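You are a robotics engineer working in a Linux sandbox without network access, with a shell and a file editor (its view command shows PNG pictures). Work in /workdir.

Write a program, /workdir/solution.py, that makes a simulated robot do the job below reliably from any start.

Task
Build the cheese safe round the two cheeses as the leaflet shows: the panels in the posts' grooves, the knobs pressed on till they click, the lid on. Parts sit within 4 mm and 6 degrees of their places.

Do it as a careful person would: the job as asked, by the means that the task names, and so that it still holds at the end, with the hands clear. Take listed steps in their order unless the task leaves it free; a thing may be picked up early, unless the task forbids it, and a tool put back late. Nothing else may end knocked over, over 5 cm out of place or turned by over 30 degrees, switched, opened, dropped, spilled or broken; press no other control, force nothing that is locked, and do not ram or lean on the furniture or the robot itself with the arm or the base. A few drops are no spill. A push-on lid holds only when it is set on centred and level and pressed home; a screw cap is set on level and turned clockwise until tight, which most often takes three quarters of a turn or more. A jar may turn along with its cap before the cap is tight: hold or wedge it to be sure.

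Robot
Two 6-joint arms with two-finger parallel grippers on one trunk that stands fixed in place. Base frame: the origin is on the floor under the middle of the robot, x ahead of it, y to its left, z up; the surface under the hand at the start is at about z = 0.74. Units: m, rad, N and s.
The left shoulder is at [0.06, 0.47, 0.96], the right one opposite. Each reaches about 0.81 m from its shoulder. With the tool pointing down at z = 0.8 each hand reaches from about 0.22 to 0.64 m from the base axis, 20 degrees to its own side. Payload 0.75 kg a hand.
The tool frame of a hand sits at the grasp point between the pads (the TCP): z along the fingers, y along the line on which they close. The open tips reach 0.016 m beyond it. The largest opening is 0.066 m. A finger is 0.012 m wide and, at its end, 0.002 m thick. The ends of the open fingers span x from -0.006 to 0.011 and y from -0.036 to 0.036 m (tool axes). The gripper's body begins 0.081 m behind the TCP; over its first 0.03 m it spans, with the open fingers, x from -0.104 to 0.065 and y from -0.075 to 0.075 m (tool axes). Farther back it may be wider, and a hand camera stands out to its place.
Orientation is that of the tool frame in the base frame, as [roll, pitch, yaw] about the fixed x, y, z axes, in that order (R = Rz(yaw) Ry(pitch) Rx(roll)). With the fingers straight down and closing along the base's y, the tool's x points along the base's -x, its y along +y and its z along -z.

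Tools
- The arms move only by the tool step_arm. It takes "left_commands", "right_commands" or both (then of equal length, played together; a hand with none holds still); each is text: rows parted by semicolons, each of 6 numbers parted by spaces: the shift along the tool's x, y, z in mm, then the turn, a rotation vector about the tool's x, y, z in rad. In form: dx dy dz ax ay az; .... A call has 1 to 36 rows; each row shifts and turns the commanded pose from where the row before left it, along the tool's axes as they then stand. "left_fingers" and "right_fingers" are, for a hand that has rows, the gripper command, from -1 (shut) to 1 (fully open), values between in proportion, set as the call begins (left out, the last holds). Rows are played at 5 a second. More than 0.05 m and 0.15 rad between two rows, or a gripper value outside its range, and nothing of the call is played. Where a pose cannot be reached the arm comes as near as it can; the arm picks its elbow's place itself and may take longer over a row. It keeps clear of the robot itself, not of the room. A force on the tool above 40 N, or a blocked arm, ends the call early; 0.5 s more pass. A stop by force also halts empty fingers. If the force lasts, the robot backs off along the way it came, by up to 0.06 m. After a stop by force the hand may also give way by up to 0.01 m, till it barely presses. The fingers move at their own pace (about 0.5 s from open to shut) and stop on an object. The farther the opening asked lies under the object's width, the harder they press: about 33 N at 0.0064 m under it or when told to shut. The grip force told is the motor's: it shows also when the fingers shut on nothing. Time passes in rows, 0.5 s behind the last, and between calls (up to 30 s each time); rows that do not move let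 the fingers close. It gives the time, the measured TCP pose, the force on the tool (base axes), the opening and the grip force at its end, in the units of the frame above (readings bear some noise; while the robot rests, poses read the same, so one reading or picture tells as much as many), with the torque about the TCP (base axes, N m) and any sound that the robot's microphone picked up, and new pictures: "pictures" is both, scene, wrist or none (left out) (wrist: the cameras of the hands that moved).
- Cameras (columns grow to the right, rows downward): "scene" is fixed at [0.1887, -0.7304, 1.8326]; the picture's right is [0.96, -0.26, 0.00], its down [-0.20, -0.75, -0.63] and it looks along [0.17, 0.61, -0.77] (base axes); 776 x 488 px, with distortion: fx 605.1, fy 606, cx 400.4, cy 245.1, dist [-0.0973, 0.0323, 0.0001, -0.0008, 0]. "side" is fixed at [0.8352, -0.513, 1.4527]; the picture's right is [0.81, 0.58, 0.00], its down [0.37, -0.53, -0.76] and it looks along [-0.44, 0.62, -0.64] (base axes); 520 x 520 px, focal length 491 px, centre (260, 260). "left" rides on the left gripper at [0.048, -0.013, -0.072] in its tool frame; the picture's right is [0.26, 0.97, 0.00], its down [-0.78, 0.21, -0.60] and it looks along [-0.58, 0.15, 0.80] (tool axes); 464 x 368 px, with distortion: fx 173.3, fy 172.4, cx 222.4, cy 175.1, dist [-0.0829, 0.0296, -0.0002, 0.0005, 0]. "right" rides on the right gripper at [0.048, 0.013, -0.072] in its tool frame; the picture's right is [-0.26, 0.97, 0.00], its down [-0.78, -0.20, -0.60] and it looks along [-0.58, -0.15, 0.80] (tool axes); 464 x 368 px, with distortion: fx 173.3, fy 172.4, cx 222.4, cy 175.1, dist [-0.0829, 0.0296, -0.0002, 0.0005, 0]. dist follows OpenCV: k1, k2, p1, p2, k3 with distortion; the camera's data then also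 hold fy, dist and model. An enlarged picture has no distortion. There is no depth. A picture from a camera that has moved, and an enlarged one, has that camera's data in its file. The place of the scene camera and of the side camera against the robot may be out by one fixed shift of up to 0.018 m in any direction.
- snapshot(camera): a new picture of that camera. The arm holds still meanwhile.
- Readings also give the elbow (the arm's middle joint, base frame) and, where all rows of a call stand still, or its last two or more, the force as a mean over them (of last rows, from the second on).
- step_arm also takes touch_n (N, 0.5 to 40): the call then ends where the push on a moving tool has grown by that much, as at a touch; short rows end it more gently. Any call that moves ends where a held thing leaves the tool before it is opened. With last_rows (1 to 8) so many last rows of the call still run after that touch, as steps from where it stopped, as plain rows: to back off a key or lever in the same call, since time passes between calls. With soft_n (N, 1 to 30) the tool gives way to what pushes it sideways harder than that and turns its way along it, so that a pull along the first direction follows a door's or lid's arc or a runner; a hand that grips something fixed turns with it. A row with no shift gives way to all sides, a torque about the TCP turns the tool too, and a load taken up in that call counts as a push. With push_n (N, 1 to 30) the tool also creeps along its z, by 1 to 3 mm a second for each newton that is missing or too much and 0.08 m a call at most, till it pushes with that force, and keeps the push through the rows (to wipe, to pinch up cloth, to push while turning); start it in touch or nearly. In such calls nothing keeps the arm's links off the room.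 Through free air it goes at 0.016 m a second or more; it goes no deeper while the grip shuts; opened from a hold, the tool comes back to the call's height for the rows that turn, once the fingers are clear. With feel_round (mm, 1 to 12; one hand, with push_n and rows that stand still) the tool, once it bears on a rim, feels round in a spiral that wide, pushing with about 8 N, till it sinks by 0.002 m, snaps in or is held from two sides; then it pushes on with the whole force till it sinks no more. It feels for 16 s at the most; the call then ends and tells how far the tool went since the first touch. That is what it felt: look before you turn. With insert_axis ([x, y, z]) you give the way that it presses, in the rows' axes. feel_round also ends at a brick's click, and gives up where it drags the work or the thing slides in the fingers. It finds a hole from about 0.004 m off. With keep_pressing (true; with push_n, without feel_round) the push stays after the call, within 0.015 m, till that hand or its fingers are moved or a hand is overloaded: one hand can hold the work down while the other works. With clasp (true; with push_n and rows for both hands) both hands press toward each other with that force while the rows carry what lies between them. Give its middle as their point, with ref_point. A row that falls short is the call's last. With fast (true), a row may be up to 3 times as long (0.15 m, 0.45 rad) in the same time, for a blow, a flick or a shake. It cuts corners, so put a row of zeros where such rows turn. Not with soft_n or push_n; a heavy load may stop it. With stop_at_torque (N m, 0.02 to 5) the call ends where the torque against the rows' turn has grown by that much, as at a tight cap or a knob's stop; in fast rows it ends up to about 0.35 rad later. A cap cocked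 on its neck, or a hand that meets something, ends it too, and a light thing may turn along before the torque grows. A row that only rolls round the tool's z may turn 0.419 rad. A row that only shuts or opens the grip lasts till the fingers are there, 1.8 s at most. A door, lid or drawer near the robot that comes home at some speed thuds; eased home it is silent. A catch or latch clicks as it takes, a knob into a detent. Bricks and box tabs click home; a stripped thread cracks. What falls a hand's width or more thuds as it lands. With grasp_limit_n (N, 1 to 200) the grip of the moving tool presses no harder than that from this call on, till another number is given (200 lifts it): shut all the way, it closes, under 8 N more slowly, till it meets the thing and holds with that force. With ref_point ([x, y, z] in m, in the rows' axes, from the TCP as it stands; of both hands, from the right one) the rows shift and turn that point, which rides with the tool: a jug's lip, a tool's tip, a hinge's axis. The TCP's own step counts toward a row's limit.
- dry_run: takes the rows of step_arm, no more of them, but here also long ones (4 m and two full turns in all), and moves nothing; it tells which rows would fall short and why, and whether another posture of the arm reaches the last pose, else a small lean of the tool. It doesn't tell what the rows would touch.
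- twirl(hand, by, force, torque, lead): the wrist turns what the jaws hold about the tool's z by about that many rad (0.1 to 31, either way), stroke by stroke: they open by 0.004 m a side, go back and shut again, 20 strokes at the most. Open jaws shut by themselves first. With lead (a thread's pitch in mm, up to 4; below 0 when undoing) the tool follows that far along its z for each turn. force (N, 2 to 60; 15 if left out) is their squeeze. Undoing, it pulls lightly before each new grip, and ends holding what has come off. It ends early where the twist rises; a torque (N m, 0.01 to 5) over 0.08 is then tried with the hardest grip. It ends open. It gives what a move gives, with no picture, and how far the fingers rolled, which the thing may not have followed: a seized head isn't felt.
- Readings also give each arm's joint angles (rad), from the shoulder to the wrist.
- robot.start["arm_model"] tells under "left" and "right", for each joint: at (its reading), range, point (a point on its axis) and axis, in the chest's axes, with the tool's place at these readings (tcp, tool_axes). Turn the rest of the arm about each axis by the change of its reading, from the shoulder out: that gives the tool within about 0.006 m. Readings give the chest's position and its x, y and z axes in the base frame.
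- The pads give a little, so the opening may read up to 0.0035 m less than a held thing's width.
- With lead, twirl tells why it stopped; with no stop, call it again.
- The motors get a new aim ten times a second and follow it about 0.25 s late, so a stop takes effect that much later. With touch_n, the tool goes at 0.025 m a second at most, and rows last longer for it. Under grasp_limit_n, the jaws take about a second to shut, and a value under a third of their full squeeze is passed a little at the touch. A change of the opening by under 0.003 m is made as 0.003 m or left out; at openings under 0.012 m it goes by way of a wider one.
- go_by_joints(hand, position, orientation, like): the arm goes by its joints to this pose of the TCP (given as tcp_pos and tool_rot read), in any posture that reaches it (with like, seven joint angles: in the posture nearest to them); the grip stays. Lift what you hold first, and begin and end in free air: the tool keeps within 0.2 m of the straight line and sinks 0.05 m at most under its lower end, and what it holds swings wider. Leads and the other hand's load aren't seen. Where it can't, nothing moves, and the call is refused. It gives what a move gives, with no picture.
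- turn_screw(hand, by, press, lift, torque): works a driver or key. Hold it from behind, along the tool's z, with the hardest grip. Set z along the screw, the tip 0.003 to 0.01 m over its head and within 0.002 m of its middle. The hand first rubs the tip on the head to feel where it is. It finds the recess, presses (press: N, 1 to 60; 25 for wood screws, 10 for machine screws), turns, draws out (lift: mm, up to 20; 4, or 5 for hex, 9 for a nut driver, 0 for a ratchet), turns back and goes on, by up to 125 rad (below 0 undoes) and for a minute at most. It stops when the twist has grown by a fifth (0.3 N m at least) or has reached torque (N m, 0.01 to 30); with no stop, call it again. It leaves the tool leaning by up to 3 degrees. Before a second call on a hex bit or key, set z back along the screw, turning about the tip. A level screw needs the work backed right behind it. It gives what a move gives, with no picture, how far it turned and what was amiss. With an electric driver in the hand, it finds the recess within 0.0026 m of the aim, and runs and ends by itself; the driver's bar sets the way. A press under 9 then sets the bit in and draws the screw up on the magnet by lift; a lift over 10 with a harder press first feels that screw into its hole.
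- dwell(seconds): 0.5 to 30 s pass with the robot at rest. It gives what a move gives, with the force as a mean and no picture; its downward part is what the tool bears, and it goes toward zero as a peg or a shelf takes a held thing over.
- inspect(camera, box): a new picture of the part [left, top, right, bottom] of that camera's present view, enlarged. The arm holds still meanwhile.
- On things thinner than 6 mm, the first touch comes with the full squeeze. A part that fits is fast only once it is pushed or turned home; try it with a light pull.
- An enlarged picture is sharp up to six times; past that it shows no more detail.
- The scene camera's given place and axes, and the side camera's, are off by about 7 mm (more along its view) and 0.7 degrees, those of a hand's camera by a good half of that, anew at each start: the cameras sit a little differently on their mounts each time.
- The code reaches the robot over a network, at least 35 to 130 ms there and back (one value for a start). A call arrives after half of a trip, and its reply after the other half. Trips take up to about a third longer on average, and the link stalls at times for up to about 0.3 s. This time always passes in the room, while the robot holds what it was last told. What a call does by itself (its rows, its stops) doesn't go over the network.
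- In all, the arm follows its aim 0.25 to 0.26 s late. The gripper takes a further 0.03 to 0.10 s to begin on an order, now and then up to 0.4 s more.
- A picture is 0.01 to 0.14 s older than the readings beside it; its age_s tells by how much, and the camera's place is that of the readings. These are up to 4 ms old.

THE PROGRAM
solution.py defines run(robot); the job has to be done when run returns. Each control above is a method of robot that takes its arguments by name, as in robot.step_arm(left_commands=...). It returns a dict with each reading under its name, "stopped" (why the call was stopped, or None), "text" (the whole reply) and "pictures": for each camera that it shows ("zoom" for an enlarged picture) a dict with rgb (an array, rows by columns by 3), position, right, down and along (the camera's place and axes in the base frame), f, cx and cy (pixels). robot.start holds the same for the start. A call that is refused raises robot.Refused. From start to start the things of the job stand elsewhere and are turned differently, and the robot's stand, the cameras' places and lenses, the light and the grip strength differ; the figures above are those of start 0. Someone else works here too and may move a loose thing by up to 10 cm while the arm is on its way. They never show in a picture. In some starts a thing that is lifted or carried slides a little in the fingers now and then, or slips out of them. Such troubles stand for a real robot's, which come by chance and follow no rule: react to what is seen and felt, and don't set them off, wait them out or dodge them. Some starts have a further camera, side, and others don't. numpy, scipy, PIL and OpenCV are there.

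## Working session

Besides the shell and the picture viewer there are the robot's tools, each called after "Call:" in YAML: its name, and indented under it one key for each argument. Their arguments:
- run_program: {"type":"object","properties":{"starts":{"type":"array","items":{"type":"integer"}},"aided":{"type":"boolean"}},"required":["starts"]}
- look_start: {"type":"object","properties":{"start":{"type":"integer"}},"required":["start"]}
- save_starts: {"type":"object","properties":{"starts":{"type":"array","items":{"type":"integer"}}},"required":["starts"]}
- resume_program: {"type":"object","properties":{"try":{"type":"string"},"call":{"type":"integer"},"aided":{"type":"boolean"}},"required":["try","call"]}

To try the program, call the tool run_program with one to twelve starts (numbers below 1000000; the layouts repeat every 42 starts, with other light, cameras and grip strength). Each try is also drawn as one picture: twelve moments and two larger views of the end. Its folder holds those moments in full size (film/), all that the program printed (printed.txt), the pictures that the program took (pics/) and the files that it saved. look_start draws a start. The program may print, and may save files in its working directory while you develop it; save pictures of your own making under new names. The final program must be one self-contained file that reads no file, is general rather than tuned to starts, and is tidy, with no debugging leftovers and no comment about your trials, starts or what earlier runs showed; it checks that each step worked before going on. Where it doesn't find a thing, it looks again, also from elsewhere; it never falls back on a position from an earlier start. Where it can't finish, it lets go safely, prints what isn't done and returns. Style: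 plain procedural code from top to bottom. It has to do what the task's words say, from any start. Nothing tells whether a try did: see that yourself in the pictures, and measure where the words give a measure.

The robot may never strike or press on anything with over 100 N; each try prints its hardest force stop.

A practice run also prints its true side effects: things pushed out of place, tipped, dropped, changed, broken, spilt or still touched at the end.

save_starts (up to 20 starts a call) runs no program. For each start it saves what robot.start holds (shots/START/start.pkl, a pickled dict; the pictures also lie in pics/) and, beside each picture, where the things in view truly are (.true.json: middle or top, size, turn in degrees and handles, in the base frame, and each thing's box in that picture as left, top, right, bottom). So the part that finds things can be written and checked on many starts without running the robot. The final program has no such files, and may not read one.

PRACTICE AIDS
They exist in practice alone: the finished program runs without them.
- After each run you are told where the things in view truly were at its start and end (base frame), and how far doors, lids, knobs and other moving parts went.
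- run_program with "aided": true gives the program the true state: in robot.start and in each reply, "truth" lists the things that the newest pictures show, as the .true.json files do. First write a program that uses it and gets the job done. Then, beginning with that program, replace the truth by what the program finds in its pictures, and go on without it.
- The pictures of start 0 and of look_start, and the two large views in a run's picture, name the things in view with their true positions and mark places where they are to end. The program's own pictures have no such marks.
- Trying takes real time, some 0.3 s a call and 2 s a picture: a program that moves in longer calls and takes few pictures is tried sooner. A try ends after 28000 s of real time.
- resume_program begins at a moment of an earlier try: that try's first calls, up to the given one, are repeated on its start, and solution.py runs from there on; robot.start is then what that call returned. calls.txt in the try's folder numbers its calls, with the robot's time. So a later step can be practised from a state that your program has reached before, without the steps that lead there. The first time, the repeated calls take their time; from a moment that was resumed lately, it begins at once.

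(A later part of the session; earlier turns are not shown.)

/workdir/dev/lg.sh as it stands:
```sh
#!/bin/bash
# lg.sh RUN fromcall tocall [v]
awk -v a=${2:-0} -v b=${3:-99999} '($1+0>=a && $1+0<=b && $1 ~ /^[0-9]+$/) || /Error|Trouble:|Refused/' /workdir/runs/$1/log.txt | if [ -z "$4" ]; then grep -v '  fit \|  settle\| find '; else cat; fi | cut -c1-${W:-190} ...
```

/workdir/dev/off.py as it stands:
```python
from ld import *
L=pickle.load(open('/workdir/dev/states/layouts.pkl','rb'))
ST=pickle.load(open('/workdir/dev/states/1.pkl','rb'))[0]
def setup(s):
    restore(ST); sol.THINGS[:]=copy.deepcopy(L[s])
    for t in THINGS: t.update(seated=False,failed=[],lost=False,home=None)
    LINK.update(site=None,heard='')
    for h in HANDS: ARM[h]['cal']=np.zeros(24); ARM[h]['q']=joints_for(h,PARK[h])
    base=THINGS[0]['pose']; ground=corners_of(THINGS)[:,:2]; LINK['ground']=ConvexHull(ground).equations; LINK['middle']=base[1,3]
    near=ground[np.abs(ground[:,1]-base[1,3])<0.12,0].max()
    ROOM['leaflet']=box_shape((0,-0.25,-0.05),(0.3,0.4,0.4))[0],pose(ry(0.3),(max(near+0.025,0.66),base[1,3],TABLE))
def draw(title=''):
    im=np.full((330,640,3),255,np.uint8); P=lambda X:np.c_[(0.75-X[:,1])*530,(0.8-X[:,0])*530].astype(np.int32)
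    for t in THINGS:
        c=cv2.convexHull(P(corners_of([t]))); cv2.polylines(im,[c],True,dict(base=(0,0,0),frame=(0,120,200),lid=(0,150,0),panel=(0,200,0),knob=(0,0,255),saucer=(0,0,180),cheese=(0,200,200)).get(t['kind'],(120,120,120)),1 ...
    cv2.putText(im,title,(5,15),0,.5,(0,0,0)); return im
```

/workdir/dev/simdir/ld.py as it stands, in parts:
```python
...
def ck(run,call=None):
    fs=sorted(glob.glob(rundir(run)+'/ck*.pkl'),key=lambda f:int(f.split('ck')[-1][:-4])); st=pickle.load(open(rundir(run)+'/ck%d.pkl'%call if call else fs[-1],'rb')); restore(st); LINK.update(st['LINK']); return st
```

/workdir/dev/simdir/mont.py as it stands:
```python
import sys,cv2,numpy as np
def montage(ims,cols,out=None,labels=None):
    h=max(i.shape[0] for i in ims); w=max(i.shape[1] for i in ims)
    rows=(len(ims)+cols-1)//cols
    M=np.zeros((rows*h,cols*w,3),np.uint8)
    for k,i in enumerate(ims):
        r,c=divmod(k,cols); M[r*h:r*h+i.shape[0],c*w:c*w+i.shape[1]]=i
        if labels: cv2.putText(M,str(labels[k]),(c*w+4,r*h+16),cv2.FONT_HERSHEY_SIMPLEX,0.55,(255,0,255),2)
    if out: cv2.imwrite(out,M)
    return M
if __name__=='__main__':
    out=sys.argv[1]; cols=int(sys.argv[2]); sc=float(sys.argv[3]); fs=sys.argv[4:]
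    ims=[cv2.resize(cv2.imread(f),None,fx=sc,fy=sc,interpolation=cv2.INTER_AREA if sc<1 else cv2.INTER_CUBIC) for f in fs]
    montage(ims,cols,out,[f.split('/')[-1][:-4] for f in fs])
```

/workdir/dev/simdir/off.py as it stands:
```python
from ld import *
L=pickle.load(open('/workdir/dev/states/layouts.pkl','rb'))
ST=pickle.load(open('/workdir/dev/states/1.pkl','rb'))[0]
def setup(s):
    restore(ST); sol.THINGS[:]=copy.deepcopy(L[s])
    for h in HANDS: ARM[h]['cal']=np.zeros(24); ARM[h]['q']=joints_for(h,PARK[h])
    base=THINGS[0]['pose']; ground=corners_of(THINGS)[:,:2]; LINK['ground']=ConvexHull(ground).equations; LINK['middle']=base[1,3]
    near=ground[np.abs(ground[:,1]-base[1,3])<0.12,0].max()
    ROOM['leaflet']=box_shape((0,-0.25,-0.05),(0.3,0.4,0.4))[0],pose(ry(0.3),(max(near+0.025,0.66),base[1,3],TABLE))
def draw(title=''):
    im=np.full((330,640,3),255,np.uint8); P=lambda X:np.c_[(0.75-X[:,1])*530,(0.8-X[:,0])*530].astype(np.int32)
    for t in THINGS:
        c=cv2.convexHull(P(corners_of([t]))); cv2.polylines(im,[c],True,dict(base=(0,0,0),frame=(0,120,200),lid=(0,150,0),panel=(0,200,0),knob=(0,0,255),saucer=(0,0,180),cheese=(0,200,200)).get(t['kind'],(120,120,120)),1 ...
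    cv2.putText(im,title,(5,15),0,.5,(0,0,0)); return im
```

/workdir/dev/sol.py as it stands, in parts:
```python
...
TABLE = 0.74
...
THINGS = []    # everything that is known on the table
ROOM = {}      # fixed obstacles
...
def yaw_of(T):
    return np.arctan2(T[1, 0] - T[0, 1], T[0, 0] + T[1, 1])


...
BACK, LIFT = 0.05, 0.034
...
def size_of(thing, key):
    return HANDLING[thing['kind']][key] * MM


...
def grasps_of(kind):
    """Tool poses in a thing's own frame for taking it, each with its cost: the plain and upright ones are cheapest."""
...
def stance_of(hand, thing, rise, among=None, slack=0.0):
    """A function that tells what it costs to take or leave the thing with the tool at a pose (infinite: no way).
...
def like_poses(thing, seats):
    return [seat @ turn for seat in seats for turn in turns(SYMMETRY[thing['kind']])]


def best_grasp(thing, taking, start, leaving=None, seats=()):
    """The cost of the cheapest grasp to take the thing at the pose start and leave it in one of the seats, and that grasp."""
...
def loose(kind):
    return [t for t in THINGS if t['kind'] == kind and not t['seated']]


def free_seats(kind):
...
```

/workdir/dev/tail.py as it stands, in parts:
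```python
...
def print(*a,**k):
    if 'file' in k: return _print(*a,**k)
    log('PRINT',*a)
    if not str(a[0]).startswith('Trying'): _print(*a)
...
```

```bash
cd /workdir/dev && cat t32.py | head -60; cat > t52.py <<'E'
from ld import *
for run in sys.argv[1:]:
    ck(run); fr=loose('frame')[0]; seats=free_seats('frame')
    print(run,fr['pose'][:3,3],np.degrees(yaw_of(fr['pose'])),'on',fr['on'])
    for among in (None,[]):
        t=stance_of('left',fr,LIFT,among); l=stance_of('left',fr,size_of(fr,'rise'),among)
        print(' take',sorted(round(c+t(fr['pose']@g),2) for g,c in grasps_of('frame'))[:8])
        print(' leave',sorted(round(c+min(l(T@g) for T in like_poses(fr,seats)),2) for g,c in grasps_of('frame'))[:8])
        print(' both',best_grasp(fr,t,fr['pose'],l,seats)[0])
    t=stance_of('left',fr,LIFT); l=stance_of('left',fr,size_of(fr,'rise'))
    for g,c in grasps_of('frame'):
        a,b=t(fr['pose']@g),min(l(T@g) for T in like_poses(fr,seats))
        if a<np.inf or b<np.inf: print('   ',(fr['pose']@g)[:3,3].round(3),(fr['pose']@g)[:3,2].round(2),(fr['pose']@g)[:3,0].round(2),'%.2f %.2f %.2f'%(c,a,b)) if c<0.5 else 0
    for t in THINGS: 
        if not t['on']: print('  ',t['kind'],t['pose'][:3,3].round(3))
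E
python t52.py 018_start4 018_start7
```

```text
from off import *
OUT=[]; ROUTE=len(sys.argv)>1 and sys.argv[1]=='r'
def go(h,T,w=0.03):
    q=joints_for(h,T,0.05)
    if q is None: raise Trouble('reach')
    if ROUTE: sol.find_route(h,q,w)
    put(h,T)
def put(h,T):
    ARM[h]['q']=joints_for(h,T,0.1)
    if ARM[h]['held']: ARM[h]['held']['pose']=tool_at(h)@ARM[h]['grip']
def tl(g): return '%.0f'%np.degrees(np.arccos(-g[2,2]))
def park_(h):
    if norm(tool_at(h)[:3,3]-PARK[h][:3,3])>0.05: go(h,PARK[h])
def pick_(h,t,g):
    park_(OTHER[h]); T=t['pose']@g; ARM[h]['width']=size_of(t,'opening'); go(h,T@shift(z=-BACK),ARM[h]['width']); put(h,T); ARM[h]['width']=size_of(t,'width'); take_hold(h,t); put(h,shift(z=0.034)@T); OUT.append(h[0].upper()+t['kind'][:2]+tl(g))
def drop(h,T):
    t=ARM[h]['held']; put(h,T@inv(ARM[h]['grip'])); ARM[h].update(held=None,grip=None,width=size_of(t,'opening')); t['pose']=T; put(h,tool_at(h)@shift(z=-BACK))
def set_down_(h,T):
    t=ARM[h]['held']; st=stance_of(h,t,LIFT); T=min(like_poses(t,[T]),key=lambda G:st(G@inv(ARM[h]['grip'])))
    go(h,shift(z=0.034)@T@inv(ARM[h]['grip']),ARM[h]['width']); drop(h,T); OUT[-1]+='>T'
def set_into_(h,base,seats,rise,entry):
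    t=ARM[h]['held']; st=stance_of(h,t,size_of(t,'rise')); T=min(like_poses(t,seats),key=lambda G:st(G@inv(ARM[h]['grip']))); OUT[-1]+='(%.1f)'%st(T@inv(ARM[h]['grip']))
    go(h,shift(z=size_of(t,'rise'))@T@inv(ARM[h]['grip']),ARM[h]['width']); drop(h,T); return inv(base['pose'])@T
def check_(h,t,seat): t.update(on=THINGS[0],seated=True)
def recover_(*a): raise KeyError(sys.exc_info())
sol.clicked=lambda:True
def hand_(giver,t,second,meeting):
    go(giver,meeting@inv(ARM[giver]['grip']),0.006); h=OTHER[giver]; ARM[h]['width']=0.022; go(h,meeting@second@shift(z=-BACK),0.022); put(h,meeting@second); take_hold(h,t); ARM[giver].update(held=None); put(giver,tool_at(giver)@shift(z=-BACK)); park_(giver); OUT[-1]+='>H'+tl(second)
def slide_(h,g,site):
    b=THINGS[0]; park_(OTHER[h]); ARM[h]['width']=0.04; go(h,b['pose']@g@shift(z=-BACK),0.04); move_things(group_of(b),site@inv(b['pose'])); put(h,site@g@shift(z=-BACK)); OUT.append('slide%s(%.2f,%.2f)'%(tl(g),*site[:2,3]))
def job(k):
    while loose(k): sol.make_room(k); sol.put_in(sol.fetch(k))
sol.park=park_; sol.pick=pick_; sol.set_down=set_down_; sol.set_into=set_into_; sol.check_seat=check_; sol.hand_over=hand_; sol.slide_base=slide_; sol.inspect_posts=lambda:0
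if __name__=='__main__':
  for s in [int(a) for a in sys.argv[1:] if a!='r']:
    setup(s); OUT.clear(); t0=time.time()
    for h in HANDS: ARM[h].update(held=None,grip=None,width=0.066)
    for t in THINGS: t.update(lost=False,home=None)
    try:
        for k in SEATS: job(k)
    except Trouble as e: OUT.append('FAIL %s'%e)
    print(s,' '.join(OUT).replace('(0.0)','').replace('(0.1)',''),'%.0fs'%(time.time()-t0),flush=True)
018_start4 [0.36 0.68 0.74] -0.5346285042007562 on None
 take [np.float64(inf), np.float64(inf), np.float64(inf), np.float64(inf), np.float64(inf), np.float64(inf), np.float64(inf), np.float64(inf)]
 leave [np.float64(0.0), np.float64(0.0), np.float64(0.0), np.float64(0.0), np.float64(0.01), np.float64(0.01), np.float64(0.01), np.float64(0.01)]
 both inf
 take [np.float64(0.01), np.float64(0.02), np.float64(0.03), np.float64(0.03), np.float64(0.06), np.float64(0.08), np.float64(0.14), np.float64(0.16)]
 leave [np.float64(0.0), np.float64(0.0), np.float64(0.0), np.float64(0.0), np.float64(0.01), np.float64(0.01), np.float64(0.01), np.float64(0.01)]
 both 0.023503263856299687
    [0.36 0.77 0.76] [-0.  0. -1.] [-1.    0.01  0.  ] 0.00 inf 0.00
    [0.36 0.77 0.76] [-0.  0. -1.] [ 1.   -0.01 -0.  ] 0.00 inf 0.01
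    [0.27 0.68 0.76] [-0.  0. -1.] [-0.01 -1.   -0.  ] 0.00 inf 0.00
    [0.27 0.68 0.76] [-0.  0. -1.] [0.01 1.   0.  ] 0.00 inf 0.01
    [0.36 0.6  0.76] [-0.  0. -1.] [ 1.   -0.01 -0.  ] 0.00 inf 0.00
    [0.36 0.6  0.76] [-0.  0. -1.] [-1.    0.01  0.  ] 0.00 inf 0.01
    [0.44 0.68 0.76] [-0.  0. -1.] [0.01 1.   0.  ] 0.00 inf 0.00
    [0.44 0.68 0.76] [-0.  0. -1.] [-0.01 -1.   -0.  ] 0.00 inf 0.01
    [0.36 0.77 0.76] [ 0.26 -0.   -0.97] [-0.97  0.01 -0.26] 0.11 inf 0.00
    [0.36 0.77 0.76] [-0.26  0.   -0.97] [ 0.97 -0.01 -0.26] 0.11 inf 0.02
    [0.27 0.68 0.76] [ 0.    0.26 -0.97] [-0.01 -0.97 -0.26] 0.11 inf 0.00
    [0.27 0.68 0.76] [-0.   -0.26 -0.97] [ 0.01  0.97 -0.26] 0.11 inf 0.02
    [0.36 0.6  0.76] [-0.26  0.   -0.97] [ 0.97 -0.01 -0.26] 0.11 inf 0.00
    [0.36 0.6  0.76] [ 0.26 -0.   -0.97] [-0.97  0.01 -0.26] 0.11 inf 0.02
    [0.44 0.68 0.76] [-0.   -0.26 -0.97] [ 0.01  0.97 -0.26] 0.11 inf 0.00
    [0.44 0.68 0.76] [ 0.    0.26 -0.97] [-0.01 -0.97 -0.26] 0.11 inf 0.02
    [0.36 0.77 0.76] [ 0.14 -0.   -0.99] [-0.99  0.01 -0.14] 0.23 inf 0.00
    [0.36 0.77 0.76] [-0.14  0.   -0.99] [ 0.99 -0.01 -0.14] 0.23 inf 0.02
    [0.27 0.68 0.76] [ 0.    0.14 -0.99] [-0.01 -0.99 -0.14] 0.23 inf 0.00
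    [0.27 0.68 0.76] [-0.   -0.14 -0.99] [ 0.01  0.99 -0.14] 0.23 inf 0.02
    [0.36 0.6  0.76] [-0.14  0.   -0.99] [ 0.99 -0.01 -0.14] 0.23 inf 0.00
    [0.36 0.6  0.76] [ 0.14 -0.   -0.99] [-0.99  0.01 -0.14] 0.23 inf 0.02
    [0.44 0.68 0.76] [-0.   -0.14 -0.99] [ 0.01  0.99 -0.14] 0.23 inf 0.00
    [0.44 0.68 0.76] [ 0.    0.14 -0.99] [-0.01 -0.99 -0.14] 0.23 inf 0.02
    [0.36 0.77 0.76] [-0.26  0.   -0.97] [-0.97  0.01  0.26] 0.26 inf 0.00
    [0.36 0.77 0.76] [ 0.26 -0.   -0.97] [ 0.97 -0.01  0.26] 0.26 inf 0.01
    [0.27 0.69 0.76] [-0.   -0.26 -0.97] [-0.01 -0.97  0.26] 0.26 inf 0.00
    [0.27 0.68 0.76] [ 0.    0.26 -0.97] [0.01 0.97 0.26] 0.26 inf 0.01
    [0.35 0.6  0.76] [ 0.26 -0.   -0.97] [ 0.97 -0.01  0.26] 0.26 inf 0.00
    [0.36 0.6  0.76] [-0.26  0.   -0.97] [-0.97  0.01  0.26] 0.26 inf 0.01
    [0.44 0.68 0.76] [ 0.    0.26 -0.97] [0.01 0.97 0.26] 0.26 inf 0.00
    [0.44 0.68 0.76] [-0.   -0.26 -0.97] [-0.01 -0.97  0.26] 0.26 inf 0.01
    [0.36 0.77 0.76] [ 0.37 -0.   -0.93] [-0.93  0.01 -0.37] 0.44 inf 0.00
    [0.36 0.77 0.76] [-0.37  0.   -0.93] [ 0.93 -0.01 -0.37] 0.44 inf 0.02
    [0.27 0.68 0.76] [ 0.    0.37 -0.93] [-0.01 -0.93 -0.37] 0.44 inf 0.00
    [0.27 0.68 0.76] [-0.   -0.37 -0.93] [ 0.01  0.93 -0.37] 0.44 inf 0.02
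    [0.36 0.6  0.76] [-0.37  0.   -0.93] [ 0.93 -0.01 -0.37] 0.44 inf 0.00
    [0.36 0.6  0.76] [ 0.37 -0.   -0.93] [-0.93  0.01 -0.37] 0.44 inf 0.02
    [0.44 0.68 0.76] [-0.   -0.37 -0.93] [ 0.01  0.93 -0.37] 0.44 inf 0.00
    [0.44 0.68 0.76] [ 0.    0.37 -0.93] [-0.01 -0.93 -0.37] 0.44 inf 0.02
    [0.36 0.77 0.76] [ 0.5  -0.   -0.87] [-0.87  0.01 -0.5 ] 0.44 inf 0.05
    [0.36 0.77 0.76] [-0.5   0.   -0.87] [ 0.87 -0.01 -0.5 ] 0.44 inf 0.03
    [0.27 0.68 0.76] [ 0.    0.5  -0.87] [-0.01 -0.87 -0.5 ] 0.44 inf 0.05
    [0.27 0.68 0.76] [-0.   -0.5  -0.87] [ 0.01  0.87 -0.5 ] 0.44 inf 0.03
    [0.36 0.6  0.76] [-0.5   0.   -0.87] [ 0.87 -0.01 -0.5 ] 0.44 inf 0.05
    [0.36 0.6  0.76] [ 0.5  -0.   -0.87] [-0.87  0.01 -0.5 ] 0.44 inf 0.03
    [0.44 0.68 0.76] [-0.   -0.5  -0.87] [ 0.01  0.87 -0.5 ] 0.44 inf 0.05
    [0.44 0.68 0.76] [ 0.    0.5  -0.87] [-0.01 -0.87 -0.5 ] 0.44 inf 0.03
   base [0.52 0.45 0.74]
   frame [0.36 0.68 0.74]
   lid [ 0.65 -0.19  0.74]
   panel_rack [ 0.4  -0.11  0.74]
   post_rack [0.37 0.44 0.74]
   knob [0.43 0.21 0.74]
   knob [0.37 0.68 0.74]
   knob [0.33 0.19 0.74]
   knob [0.34 0.28 0.74]
018_start7 [0.52 0.62 0.74] 8.022444017598678 on None
 take [np.float64(inf), np.float64(inf), np.float64(inf), np.float64(inf), np.float64(inf), np.float64(inf), np.float64(inf), np.float64(inf)]
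 leave [np.float64(0.0), np.float64(0.0), np.float64(0.0), np.float64(0.0), np.float64(0.01), np.float64(0.01), np.float64(0.01), np.float64(0.01)]
 both inf
 take [np.float64(0.0), np.float64(0.01), np.float64(0.04), np.float64(0.05), np.float64(0.13), np.float64(0.15), np.float64(0.16), np.float64(0.16)]
 leave [np.float64(0.0), np.float64(0.0), np.float64(0.0), np.float64(0.0), np.float64(0.01), np.float64(0.01), np.float64(0.01), np.float64(0.01)]
 both 0.013878504911721124
    [0.51 0.7  0.76] [-0. -0. -1.] [-0.99 -0.14  0.  ] 0.00 inf 0.00
    [0.51 0.7  0.76] [-0. -0. -1.] [ 0.99  0.14 -0.  ] 0.00 inf 0.01
    [0.44 0.61 0.76] [-0. -0. -1.] [ 0.14 -0.99  0.  ] 0.00 inf 0.00
    [0.44 0.61 0.76] [-0. -0. -1.] [-0.14  0.99 -0.  ] 0.00 inf 0.01
    [0.53 0.54 0.76] [-0. -0. -1.] [ 0.99  0.14 -0.  ] 0.00 inf 0.00
    [0.54 0.54 0.76] [-0. -0. -1.] [-0.99 -0.14  0.  ] 0.00 inf 0.01
    [0.6  0.63 0.76] [-0. -0. -1.] [-0.14  0.99 -0.  ] 0.00 inf 0.00
    [0.6  0.63 0.76] [-0. -0. -1.] [ 0.14 -0.99  0.  ] 0.00 inf 0.01
    [0.51 0.7  0.76] [ 0.26  0.04 -0.97] [-0.96 -0.13 -0.26] 0.11 inf 0.00
    [0.51 0.7  0.76] [-0.26 -0.04 -0.97] [ 0.96  0.13 -0.26] 0.11 inf 0.02
    [0.44 0.61 0.76] [-0.04  0.26 -0.97] [ 0.13 -0.96 -0.26] 0.11 inf 0.00
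    [0.44 0.61 0.76] [ 0.04 -0.26 -0.97] [-0.13  0.96 -0.26] 0.11 inf 0.02
    [0.53 0.54 0.76] [-0.26 -0.04 -0.97] [ 0.96  0.13 -0.26] 0.11 inf 0.00
    [0.53 0.54 0.76] [ 0.26  0.04 -0.97] [-0.96 -0.13 -0.26] 0.11 inf 0.02
    [0.6  0.63 0.76] [ 0.04 -0.26 -0.97] [-0.13  0.96 -0.26] 0.11 inf 0.00
    [0.6  0.63 0.76] [-0.04  0.26 -0.97] [ 0.13 -0.96 -0.26] 0.11 inf 0.02
    [0.51 0.7  0.76] [ 0.14  0.02 -0.99] [-0.98 -0.14 -0.14] 0.23 inf 0.00
    [0.51 0.7  0.76] [-0.14 -0.02 -0.99] [ 0.98  0.14 -0.14] 0.23 inf 0.01
    [0.44 0.61 0.76] [-0.02  0.14 -0.99] [ 0.14 -0.98 -0.14] 0.23 inf 0.00
    [0.44 0.61 0.76] [ 0.02 -0.14 -0.99] [-0.14  0.98 -0.14] 0.23 inf 0.01
    [0.53 0.54 0.76] [-0.14 -0.02 -0.99] [ 0.98  0.14 -0.14] 0.23 inf 0.00
    [0.53 0.54 0.76] [ 0.14  0.02 -0.99] [-0.98 -0.14 -0.14] 0.23 inf 0.01
    [0.6  0.63 0.76] [ 0.02 -0.14 -0.99] [-0.14  0.98 -0.14] 0.23 inf 0.00
    [0.6  0.63 0.76] [-0.02  0.14 -0.99] [ 0.14 -0.98 -0.14] 0.23 inf 0.01
    [0.51 0.7  0.75] [-0.26 -0.04 -0.97] [-0.96 -0.13  0.26] 0.26 inf 0.00
    [0.5  0.7  0.75] [ 0.26  0.04 -0.97] [0.96 0.13 0.26] 0.26 inf 0.03
    [0.44 0.61 0.75] [ 0.04 -0.26 -0.97] [ 0.13 -0.96  0.26] 0.26 inf 0.00
    [0.44 0.6  0.75] [-0.04  0.26 -0.97] [-0.13  0.96  0.26] 0.26 inf 0.03
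    [0.53 0.54 0.75] [ 0.26  0.04 -0.97] [0.96 0.13 0.26] 0.26 inf 0.00
    [0.54 0.54 0.75] [-0.26 -0.04 -0.97] [-0.96 -0.13  0.26] 0.26 inf 0.03
    [0.6  0.63 0.75] [-0.04  0.26 -0.97] [-0.13  0.96  0.26] 0.26 inf 0.00
    [0.6  0.64 0.75] [ 0.04 -0.26 -0.97] [ 0.13 -0.96  0.26] 0.26 inf 0.03
    [0.51 0.7  0.76] [ 0.37  0.05 -0.93] [-0.92 -0.13 -0.37] 0.44 inf 0.01
    [0.51 0.7  0.76] [-0.37 -0.05 -0.93] [ 0.92  0.13 -0.37] 0.44 inf 0.02
    [0.44 0.61 0.76] [-0.05  0.37 -0.93] [ 0.13 -0.92 -0.37] 0.44 inf 0.01
    [0.44 0.61 0.76] [ 0.05 -0.37 -0.93] [-0.13  0.92 -0.37] 0.44 inf 0.02
    [0.53 0.54 0.76] [-0.37 -0.05 -0.93] [ 0.92  0.13 -0.37] 0.44 inf 0.01
    [0.53 0.54 0.76] [ 0.37  0.05 -0.93] [-0.92 -0.13 -0.37] 0.44 inf 0.02
    [0.6  0.63 0.76] [ 0.05 -0.37 -0.93] [-0.13  0.92 -0.37] 0.44 inf 0.01
    [0.6  0.63 0.76] [-0.05  0.37 -0.93] [ 0.13 -0.92 -0.37] 0.44 inf 0.02
    [0.51 0.7  0.76] [ 0.5   0.07 -0.87] [-0.86 -0.12 -0.5 ] 0.44 inf 0.04
    [0.51 0.7  0.76] [-0.5  -0.07 -0.87] [ 0.86  0.12 -0.5 ] 0.44 inf 0.02
    [0.44 0.61 0.76] [-0.07  0.49 -0.87] [ 0.12 -0.86 -0.5 ] 0.44 inf 0.04
    [0.44 0.61 0.76] [ 0.07 -0.5  -0.87] [-0.12  0.86 -0.5 ] 0.44 inf 0.02
    [0.53 0.54 0.76] [-0.5  -0.07 -0.87] [ 0.86  0.12 -0.5 ] 0.44 inf 0.04
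    [0.53 0.54 0.76] [ 0.5   0.07 -0.87] [-0.86 -0.12 -0.5 ] 0.44 inf 0.02
    [0.6  0.63 0.76] [ 0.07 -0.5  -0.87] [-0.12  0.86 -0.5 ] 0.44 inf 0.04
    [0.6  0.63 0.76] [-0.07  0.49 -0.87] [ 0.12 -0.86 -0.5 ] 0.44 inf 0.02
   base [0.55 0.38 0.74]
   frame [0.52 0.62 0.74]
   lid [ 0.6  -0.01  0.74]
   panel_rack [ 0.41 -0.03  0.74]
   post_rack [0.39 0.47 0.74]
   knob [0.45 0.15 0.74]
   knob [0.51 0.62 0.74]
   knob [0.36 0.3  0.74]
   knob [0.33 0.1  0.74]
```

View /workdir/runs/018_start4/film.png

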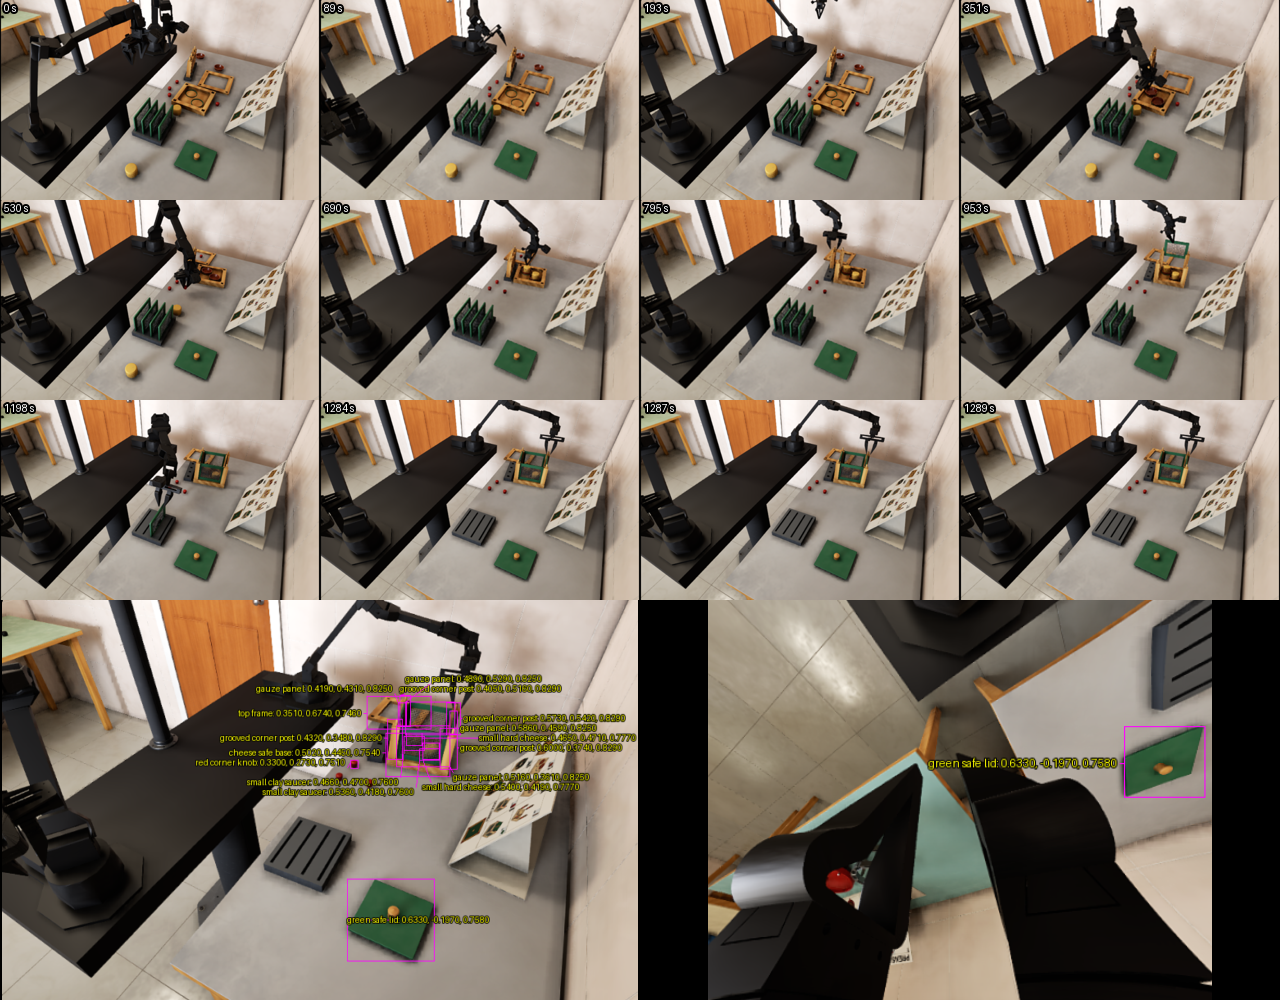

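```bash
cd /workdir/dev && python - <<'E'
from ld import *
for run in ('018_start4','018_start7'):
    ck(run); fr=loose('frame')[0]; print(fr['pose'][2,3]*1000, TABLE, list(ROOM))
E
cd ..; W=150 bash dev/lg.sh 018_start7 680 775 v | grep -v "fit post_rack"; 
```

```text
738.2472168710414 0.74 ['table', 'stand', 'leaflet']
736.0762888846939 0.74 ['table', 'stand', 'leaflet']
 680 916 fit post 1 [678, 679, 680] m0.87 s0.86 c0.99 n1433 [ 0.3 -0.1 -0.3 -2.8 -3.1 0.6]
 680 916 grip moved 0.5 w 25.1
 681 916 fit base 7 [678, 679, 680, 681] m0.78 s0.84 c0.96 n1187 [ 0.2 0.4 -2.6 -0. 0.2 2.4]
 681 916 fit post 1 [678, 679, 680, 681] m0.87 s0.86 c0.99 n1812 [ 0.4 -0.1 -0.5 1.3 -0. 2.6]
 687 924 settle [ 0.5 0.9 0.5 1.8 1.8 -0.7]
 691 925 fit post 1 [689, 690, 691] m0.86 s0.86 c0.99 n1430 [-0.4 0.1 0.4 -0.6 -1. -0. ]
 691 925 grip moved 0.7 w 25.1
 692 925 fit base 7 [689, 690, 691, 692] m0.76 s0.85 c0.96 n1203 [ 0.1 -0.3 -2.7 -0.1 0.3 1.3]
 692 925 fit post 1 [689, 690, 691, 692] m0.86 s0.86 c0.99 n1804 [ 0.3 -0.1 -0.3 1.1 0.6 1.9]
 693 927 settle [-0.1 0.2 -0.8 2.3 2.6 2.7]
 696 932 lower 9.4 [ -3.8 0.1 -8.8 -0.3 -14.5 -2.1] F [ 6.1 -0.6 4.9]
 698 934 settle [ 0.2 1. -0.7 0.7 0.2 2.6]
 702 935 fit post 1 [700, 701, 702] m0.87 s0.87 c0.99 n1524 [-0.3 0.1 0.1 2.3 14.3 4.1]
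 702 935 grip moved 1.4 w 25.1
 703 935 fit base 7 [700, 701, 702, 703] m0.77 s0.84 c0.96 n1205 [-0.2 0.3 -2.8 -0.1 0.3 1. ]
 703 935 fit post 1 [700, 701, 702, 703] m0.88 s0.87 c0.99 n2025 [ 0.3 -0. -0.3 0.4 0.2 -0.3]
 708 942 settle [ 0.6 -0.5 0.1 1. 0.2 -0. ]
 710 945 lower 13.2 [ -4.8 0.3 -12.4 -0.5 -10.4 3.7] F [ 3.7 0.9 10.1]
 711 946 settle [ 0.2 0.1 1.3 -2.1 -1. 1.5]
 715 947 fit post 1 [713, 714, 715] m0.86 s0.86 c0.99 n1581 [-0.3 0. 0.3 -3.2 20.9 3.6]
 715 947 grip moved 2.1 w 25.1
 716 947 fit base 7 [713, 714, 715, 716] m0.78 s0.85 c0.97 n1175 [ 0.3 0.1 -2.9 -0.1 0.3 0. ]
 716 947 fit post 1 [713, 714, 715, 716] m0.86 s0.87 c0.99 n2094 [ 0.2 -0. -0.3 0.2 0.1 0.1]
 719 951 settle [-0. -0.1 -0.5 -1. -3.9 2.5]
 722 956 lower 12.9 [ -4.9 0.1 -12. 0.2 -7.7 -0.3] F [ 4.3 -0.8 10.3]
 723 958 PRINT Trying again: the post does not go into its place.
 723 958 ===== recover cpu 97 wall 858
 728 958 fit base 7 [728] m0.84 s0.86 c0.87 n589 [-2.7 1.5 0.2 0. -0. 1.7]
 728 958 fit frame 1 [725] m0.90 s0.91 c1.00 n184 [ 0. 4.6 0.3 -0. 0. 3.6]
 728 958 fit lid 1 [728] m0.90 s0.90 c0.99 n162 [-0.5 0.1 -0.1 -0. -0. 5.6]
 728 958 fit panel_rack 5 [725] m0.82 s0.83 c0.92 n668 [-0.7 0.8 0. 0. 0. 3.6]
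 728 958 fit knob 1 [728] m0.90 s0.91 c1.00 n33 [-1.1 -0.7 -0. 0. 0. 0. ]
 728 958 fit knob 1 [725] m0.89 s0.90 c1.00 n27 [-0.4 1.7 0.1 -0. -0. 0. ]
 728 958 fit knob 1 [725] m0.88 s0.90 c1.00 n31 [-1.1 1.1 0. 0. -0. 0. ]
 728 958 fit knob 1 [725] m0.88 s0.90 c1.00 n33 [-1. 0.8 0. 0. -0. 0. ]
 728 958 set_into left
 728 958 ===== set cpu 97 wall 861
 733 961 fit post 1 [731, 732, 733] m0.87 s0.87 c0.99 n1565 [-0.2 0. 0.2 -1. 20. 1.8]
 733 961 grip moved 2.1 w 25.1
 734 961 fit base 7 [731, 732, 733, 734] m0.82 s0.86 c0.98 n1137 [-0.3 -0.3 -2.5 -0.1 0.1 0.7]
 734 961 fit post 1 [731, 732, 733, 734] m0.86 s0.87 c0.99 n2091 [ 0.2 -0.1 -0.3 0.3 0.2 -0.4]
 735 964 settle [ 0.9 -0.3 -0.5 0.7 -1.2 1.9]
 739 965 fit post 1 [737, 738, 739] m0.87 s0.87 c0.99 n1517 [-0.3 0.1 0.4 0.6 0.2 0.2]
 739 965 grip moved 0.5 w 25.1
 740 965 fit base 7 [737, 738, 739, 740] m0.82 s0.86 c0.98 n1126 [-0.2 0.2 -2.7 -0.1 0.2 0.2]
 740 965 fit post 1 [737, 738, 739, 740] m0.88 s0.88 c0.99 n2048 [ 0.3 -0. -0.4 0.3 0.2 -0.3]
 743 969 settle [ 0.3 0.2 0.8 -1.6 1.8 -0.5]
 745 972 lower 12.3 [ -4.7 -0. -11.4 -1.1 -5.7 2.2] F [4.6 0.2 8.4]
 746 974 settle [-0.3 0.3 -0. -1.8 1.8 -0.7]
 750 974 fit post 1 [748, 749, 750] m0.87 s0.87 c0.99 n1573 [-0.2 0. 0.3 0.3 10.1 -0.3]
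 750 974 grip moved 0.9 w 25.1
 751 974 fit base 7 [748, 749, 750, 751] m0.84 s0.86 c0.98 n1120 [-0. 0.1 -3. -0.1 0.3 0.9]
 751 974 fit post 1 [748, 749, 750, 751] m0.87 s0.87 c0.99 n2113 [ 0.2 -0. -0.3 0.5 0.5 -0.9]
 756 981 settle [ 0.2 -0.1 0.5 -3.9 1.6 -2.9]
 759 986 lower 0.0 [-1.4 -0.4 -1.9 1.7 -2.5 -0.1] F [4. 1.8 4.2]
 767 991 fit base 8 [764, 765, 766, 767] m0.84 s0.84 c0.98 n1925 [ 0.1 -0.5 -2.8 0.1 -0.5 1.7]
 767 991 fit post 1 [764, 765, 766] m0.86 s0.87 c0.99 n1806 [-0.1 0. -0.2 0.4 2.1 -1.1]
 767 991 seated post [ 0. 0. 0. -0. -0. -0.]
 767 991 ===== post cpu 101 wall 896
 767 991 approach left post [384.4 496.7 762. ] tilt 15
 773 1000 fit base 8 [773] m0.84 s0.86 c0.89 n689 [-2.2 1.8 0.2 -0. -0. -3.2]
 773 1000 fit frame 1 [771] m0.87 s0.88 c1.00 n243 [ 1. 0.4 0.8 0.1 -0. 3.4]
 773 1000 fit lid 1 [773] m0.90 s0.90 c0.99 n162 [-0.3 0.1 -0.1 -0. -0. 6.2]
 773 1000 fit panel_rack 5 [772] m0.82 s0.83 c0.91 n669 [-0.6 0.8 0. 0. 0. 2. ]
 773 1000 fit knob 1 [773] m0.90 s0.91 c1.00 n33 [-1.1 -0.7 -0. 0. 0. 0. ]
 773 1000 fit knob 1 [771] m0.89 s0.90 c1.00 n40 [ 0.7 -0.1 -0.2 0. -0. -0. ]
 773 1000 fit knob 1 [771] m0.90 s0.91 c1.00 n24 [-1.2 0.6 -0.1 -0. -0. -0. ]
 773 1000 fit knob 1 [772] m0.88 s0.90 c1.00 n33 [-0.9 0.7 0. 0. -0. 0. ]
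 775 1000 fit post 1 [774] m0.91 s0.91 c1.00 n484 [-0.2 0.2 0.6 3.2 5.2 -1.3]
<run_path>.Trouble: no way to bring a frame into place
```

```bash
cd /workdir; W=150 bash dev/lg.sh 018_start8 715 790 | grep -v "fit post_rack"; echo; W=150 bash dev/lg.sh 018_start1 1440 1500 v
```

```text
 716 1009 grip moved 0.7 w 25.2
 726 1017 grip moved 0.4 w 25.2
 729 1021 lower 12.3 [ 0.4 1.3 -12.3 -4.9 3.1 2.5] F [10. -0.5 14.8]
 734 1023 grip moved 1.5 w 25.2
 741 1032 lower 12.7 [ 0.6 1. -12.7 0.1 0.4 -1.8] F [ 8.1 -0.6 13.9]
 746 1034 grip moved 0.4 w 25.2
 750 1040 lower 12.5 [ 0.3 1.9 -12.5 -5.5 1.2 1.5] F [ 9.4 0.4 18.1]
 751 1042 PRINT Trying again: the post does not go into its place.
 751 1042 ===== recover cpu 123 wall 948
 756 1042 set_into left
 756 1042 ===== set cpu 123 wall 952
 761 1045 grip moved 1.9 w 25.2
 770 1052 grip moved 0.4 w 25.2
 774 1058 lower 0.0 [ 0.1 -0. -1.6 -0.3 -0.2 -0.9] F [2.9 0.7 5.1]
 782 1063 seated post [ 0. -0. 0. -0. -0. -0.]
 782 1063 ===== panel cpu 126 wall 979
 782 1063 approach left panel [ 317.4 -106.4 744.6] tilt 15

1441 1865 fit base 10 [1438, 1439, 1440, 1441] m0.66 s0.68 c0.71 n1121 [-0.1 -0.1 -0.4 -0.2 0.7 0.5]
1441 1865 fit knob 1 [1438, 1439, 1440] m0.92 s0.92 c0.99 n254 [-0.4 0.3 -0.1 5.8 -3.9 2.7]
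1441 1865 seated knob [ 0. 0. 0. 0. 0. -0.]
1441 1865 ===== lid cpu 187 wall 1755
1442 1873 approach right lid [585.5 -60.3 738. ] tilt 30
1449 1884 fit base 10 [1449] m0.78 s0.78 c0.65 n415 [-1.1 -0. 0. 0. -0. -0.7]
1449 1884 fit lid 1 [1447] m0.88 s0.86 c0.95 n241 [ 1.2 -0.2 -1.1 -0.1 0.1 0. ]
1449 1884 fit panel_rack 1 [1449] m0.64 s0.86 c0.81 n262 [-0.7 0.6 0. 0. -0. -2.1]
1449 1884 fit post_rack 1 [1449] m0.89 s0.90 c0.85 n54 [-1.2 0.4 0. 0. -0. -3.7]
1450 1884 fit lid 1 [1450] m0.51 s0.65 c0.88 n376 [ 0.9 -0.1 -3.5 -0.1 0.1 0.4]
1453 1884 fit lid 1 [1452, 1453, 1451] m0.86 s0.86 c0.88 n487 [ 0.7 -0.2 -1.9 -0.1 0.1 0.7]
1453 1884 find lid 0.61 [586.3 -60.5 738.1] 88.0
1453 1884 fit lid 1 [1450] m0.54 s0.66 c1.00 n376 [ 1.2 0.1 -2. 0. 0.1 -1. ]
1454 1887 settle [ 1. -0.7 0.1 3.6 10. -6.4]
1456 1888 fit lid 1 [1456] m0.82 s0.76 c0.97 n350 [-0.7 0.1 -3.5 -0. 0. -0.7]
1458 1891 lower 0.0 [ 0.3 -0.2 -0.2 -0.6 3.6 1.2] F [-17.7 -13.3 3.6]
1458 1891 settle [ 0.3 -0.2 -0.2 -0.6 3.6 1.2]
1460 1893 closed 22.2 30.1
1465 1896 fit lid 1 [1463, 1464, 1465] m0.67 s0.69 c0.84 n1245 [-0.3 -0.2 0.2 -4.2 7.2 3.4]
1465 1896 fit lid 1 [1463, 1464, 1465] m0.67 s0.69 c0.85 n1246 [ -0.4 -0.2 0.2 -4. -70.7 3.8]
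1465 1896 fit lid 1 [1463, 1464, 1465] m0.68 s0.70 c0.85 n1245 [-0.3 -0.2 0.1 -4.3 86.9 3. ]
1465 1896 fit lid 1 [1463, 1464, 1465] m0.68 s0.70 c0.85 n1244 [ -0.3 -0.2 0.2 -3.7 -190.9 4.1]
1465 1896 fit lid 1 [1463, 1464, 1465] m0.67 s0.69 c0.84 n1244 [ -0.3 -0.2 0.1 -4.3 206.5 2.5]
1465 1896 fit lid 1 [1463, 1464, 1465] m0.67 s0.70 c0.84 n1246 [-0.3 -0.3 -5.8 -4.7 7.6 3.7]
1465 1896 fit lid 1 [1463, 1464, 1465] m0.67 s0.70 c0.85 n1246 [ 0.1 -0.2 -5.8 -4. -71.2 3.6]
1465 1896 fit lid 1 [1463, 1464, 1465] m0.68 s0.70 c0.85 n1245 [-0.8 -0.2 -5.8 -4.2 87.6 3.1]
1465 1896 fit lid 1 [1463, 1464, 1465] m0.67 s0.69 c0.84 n1249 [ -0.1 0.4 -6.1 2.7 -183.5 1. ]
1465 1896 fit lid 1 [1463, 1464, 1465] m0.67 s0.69 c0.85 n1245 [ -1.5 -0.3 -5.7 -4.6 207.2 2.8]
1465 1896 fit lid 1 [1463, 1464, 1465] m0.67 s0.69 c0.85 n1246 [-5.2 -0.3 -2.7 -5.7 7.9 4.3]
1465 1896 fit lid 1 [1463, 1464, 1465] m0.67 s0.70 c0.85 n1246 [ -5. -0.3 -3.1 -4.9 -70.9 4.3]
1465 1896 fit lid 1 [1463, 1464, 1465] m0.67 s0.69 c0.85 n1244 [-5.5 -0.3 -2.4 -4.6 87.8 3.3]
1465 1896 fit lid 1 [1463, 1464, 1465] m0.67 s0.70 c0.84 n1248 [ -4.6 -0.3 -3.7 -4.7 -190.9 4.7]
1465 1896 fit lid 1 [1463, 1464, 1465] m0.67 s0.69 c0.85 n1245 [ -5.8 -0.3 -1.7 -4.5 206.3 2.7]
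1465 1896 fit lid 1 [1463, 1464, 1465] m0.68 s0.70 c0.85 n1244 [ 4.7 -0.2 -2.9 -3.9 8.1 3.4]
1465 1896 fit lid 1 [1463, 1464, 1465] m0.67 s0.70 c0.84 n1244 [ 4.8 -0.2 -2.5 -3.6 -70.7 3.4]
1465 1896 fit lid 1 [1463, 1464, 1465] m0.67 s0.69 c0.85 n1244 [ 4.4 -0.2 -3.3 -3.6 88.1 2.8]
1465 1896 fit lid 1 [1463, 1464, 1465] m0.66 s0.69 c0.84 n1247 [ 4.6 0.1 -2.1 -0. -187.2 2. ]
1465 1896 fit lid 1 [1463, 1464, 1465] m0.67 s0.69 c0.85 n1246 [ 4. -0.2 -3.8 -4.6 206.7 2.7]
1465 1896 grip moved 0.9 w 22.2
1465 1896 set_down right [536. 8. 740.]
1468 1902 fit lid 1 [1468] m0.70 s0.73 c0.91 n247 [-0.4 0.7 -0.3 12. -5.7 -0.7]
1468 1902 grip moved 1.7 w 22.2
1471 1902 fit base 10 [1471] m0.78 s0.78 c0.65 n413 [-1. -0.1 0. 0. -0. -0.6]
1471 1902 fit panel_rack 1 [1470] m0.89 s0.89 c0.85 n256 [ 1.5 0.5 0. -0. -0. 0.7]
1471 1902 fit post_rack 1 [1471] m0.89 s0.90 c0.85 n54 [-1.2 0.5 0. 0. -0. -3.6]
1473 1906 lower 8.2 [-5.5 0.8 -6.5 -1.9 -2.8 2.7] F [4.7 5.1 2.7]
1474 1908 PRINT Trying again: the lid met something on its way down.
1474 1908 ===== recover cpu 192 wall 1796
1479 1909 fit base 10 [1479] m0.79 s0.78 c0.65 n415 [-1.1 -0. 0. 0. 0. 0.1]
1479 1909 fit panel_rack 1 [1476] m0.88 s0.89 c0.84 n256 [ 1.4 0.5 0. -0. 0. 0.9]
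1479 1909 fit post_rack 1 [1479] m0.89 s0.90 c0.85 n54 [-1.2 0.5 0. -0. -0. -3.5]
1479 1909 put_away right
1479 1909 set_down right [560. 8. 740.]
1482 1913 fit lid 1 [1482] m0.78 s0.72 c0.89 n247 [ -1.1 0.5 -0.6 9.8 5.6 -10.7]
1482 1913 grip moved 2.7 w 22.2
1485 1913 fit base 10 [1485] m0.79 s0.78 c0.65 n415 [-1.1 -0. 0. 0. -0. -0.7]
1485 1913 fit panel_rack 1 [1484] m0.90 s0.91 c0.84 n256 [ 1.5 0.5 0. -0. -0. 0.4]
1485 1913 fit post_rack 1 [1485] m0.89 s0.90 c0.86 n54 [-1.2 0.5 0. -0. -0. -3.5]
1489 1920 lower 0.0 [-1. 1.1 -1. 0.2 -1.4 -4. ] F [-6.7 -6.6 1.5]
1494 1925 fit lid 1 [1494] m0.65 s0.71 c1.00 n374 [ 0.6 -1.6 -4. -0. 0.2 1.6]
1494 1925 ===== lid cpu 193 wall 1812
1496 1935 approach left lid [560.2 7.3 736. ] tilt 30
```

```bash
cd /workdir; for r in 018_start1 018_start8 018_start4 018_start9; do n=$(awk '/grip moved/{ if ($5>7) print $1}' runs/$r/log.txt); for c in $n; do echo "== $r $c"; W=140 bash dev/lg.sh $r $((c-6)) $((c+1)) v | grep -v "fit \(base\|post_rack\|panel_rack\)" | awk '{k=$1 $4; if (k==l && $3=="fit") {n++; if (n>1) next} else n=0; l=k; print}' | tail -7; done; done
```

```text
== 018_start1 668
 663 1004 closed 46.7 29.7
 668 1007 fit cheese 1 [666, 667, 668] m0.90 s0.91 c0.90 n313 [ 1. -1.5 13.7 4.9 -11.7 0.1]
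 668 1007 grip moved 14.1 w 46.6
 668 1007 set_into left
 668 1007 ===== set cpu 110 wall 830
== 018_start1 1117
1111 1500 fit panel 1 [1109, 1110, 1111] m0.52 s0.87 c0.95 n954 [ -1.3 -0.8 0.4 -6.2 -90. 10. ]
1111 1500 grip moved 3.0 w 4.9
1111 1500 set_into left
1111 1500 ===== set cpu 157 wall 1334
1117 1515 fit panel 1 [1115, 1116, 1117] m0.55 s0.88 c0.82 n1094 [-0.2 -0. 2.1 1.6 72.3 -3.5]
1117 1515 grip moved 11.7 w 4.9
1118 1515 fit panel 1 [1115, 1116, 1117, 1118] m0.47 s0.86 c0.83 n1368 [-0.1 -0. -0.2 -1.2 -0.4 0.3]
== 018_start8 811
 805 1090 fit panel 1 [803, 804, 805] m0.65 s0.88 c0.84 n652 [-0.1 -1.5 -0.1 -6.1 -8.5 6.5]
 805 1090 grip moved 2.4 w 4.8
 805 1090 set_into left
 805 1090 ===== set cpu 128 wall 1001
 811 1104 fit panel 1 [809, 810, 811] m0.71 s0.85 c0.90 n1099 [-0.5 -0.1 2.8 5.1 97. 1.6]
 811 1104 grip moved 15.3 w 4.8
 812 1104 fit panel 1 [809, 810, 811, 812] m0.57 s0.85 c0.89 n1397 [ 0. -0. 0.1 2.2 1.2 1.2]
== 018_start4 760
 754 923 grip moved 2.7 w 4.8
 754 923 set_into left
 754 923 ===== set cpu 91 wall 827
 760 938 fit panel 1 [758, 759, 760] m0.80 s0.87 c0.94 n1310 [ 0.1 0.2 2.3 4.9 58.8 -2.1]
 760 938 grip moved 9.8 w 4.8
 761 938 fit panel 1 [758, 759, 760, 761] m0.75 s0.87 c0.95 n1602 [-0. -0. -0. 0.2 1.2 0.1]
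<run_path>.Trouble: no way to bring a frame into place
== 018_start9 1329
1324 1608 closed 22.4 33.2
1329 1611 fit lid 1 [1327, 1328, 1329] m0.77 s0.80 c0.95 n926 [ -0.3 0.5 -3.4 -29.2 19.8 2.3]
1329 1611 grip moved 7.2 w 22.4
1329 1611 set_down right [392. 92. 740.]
```

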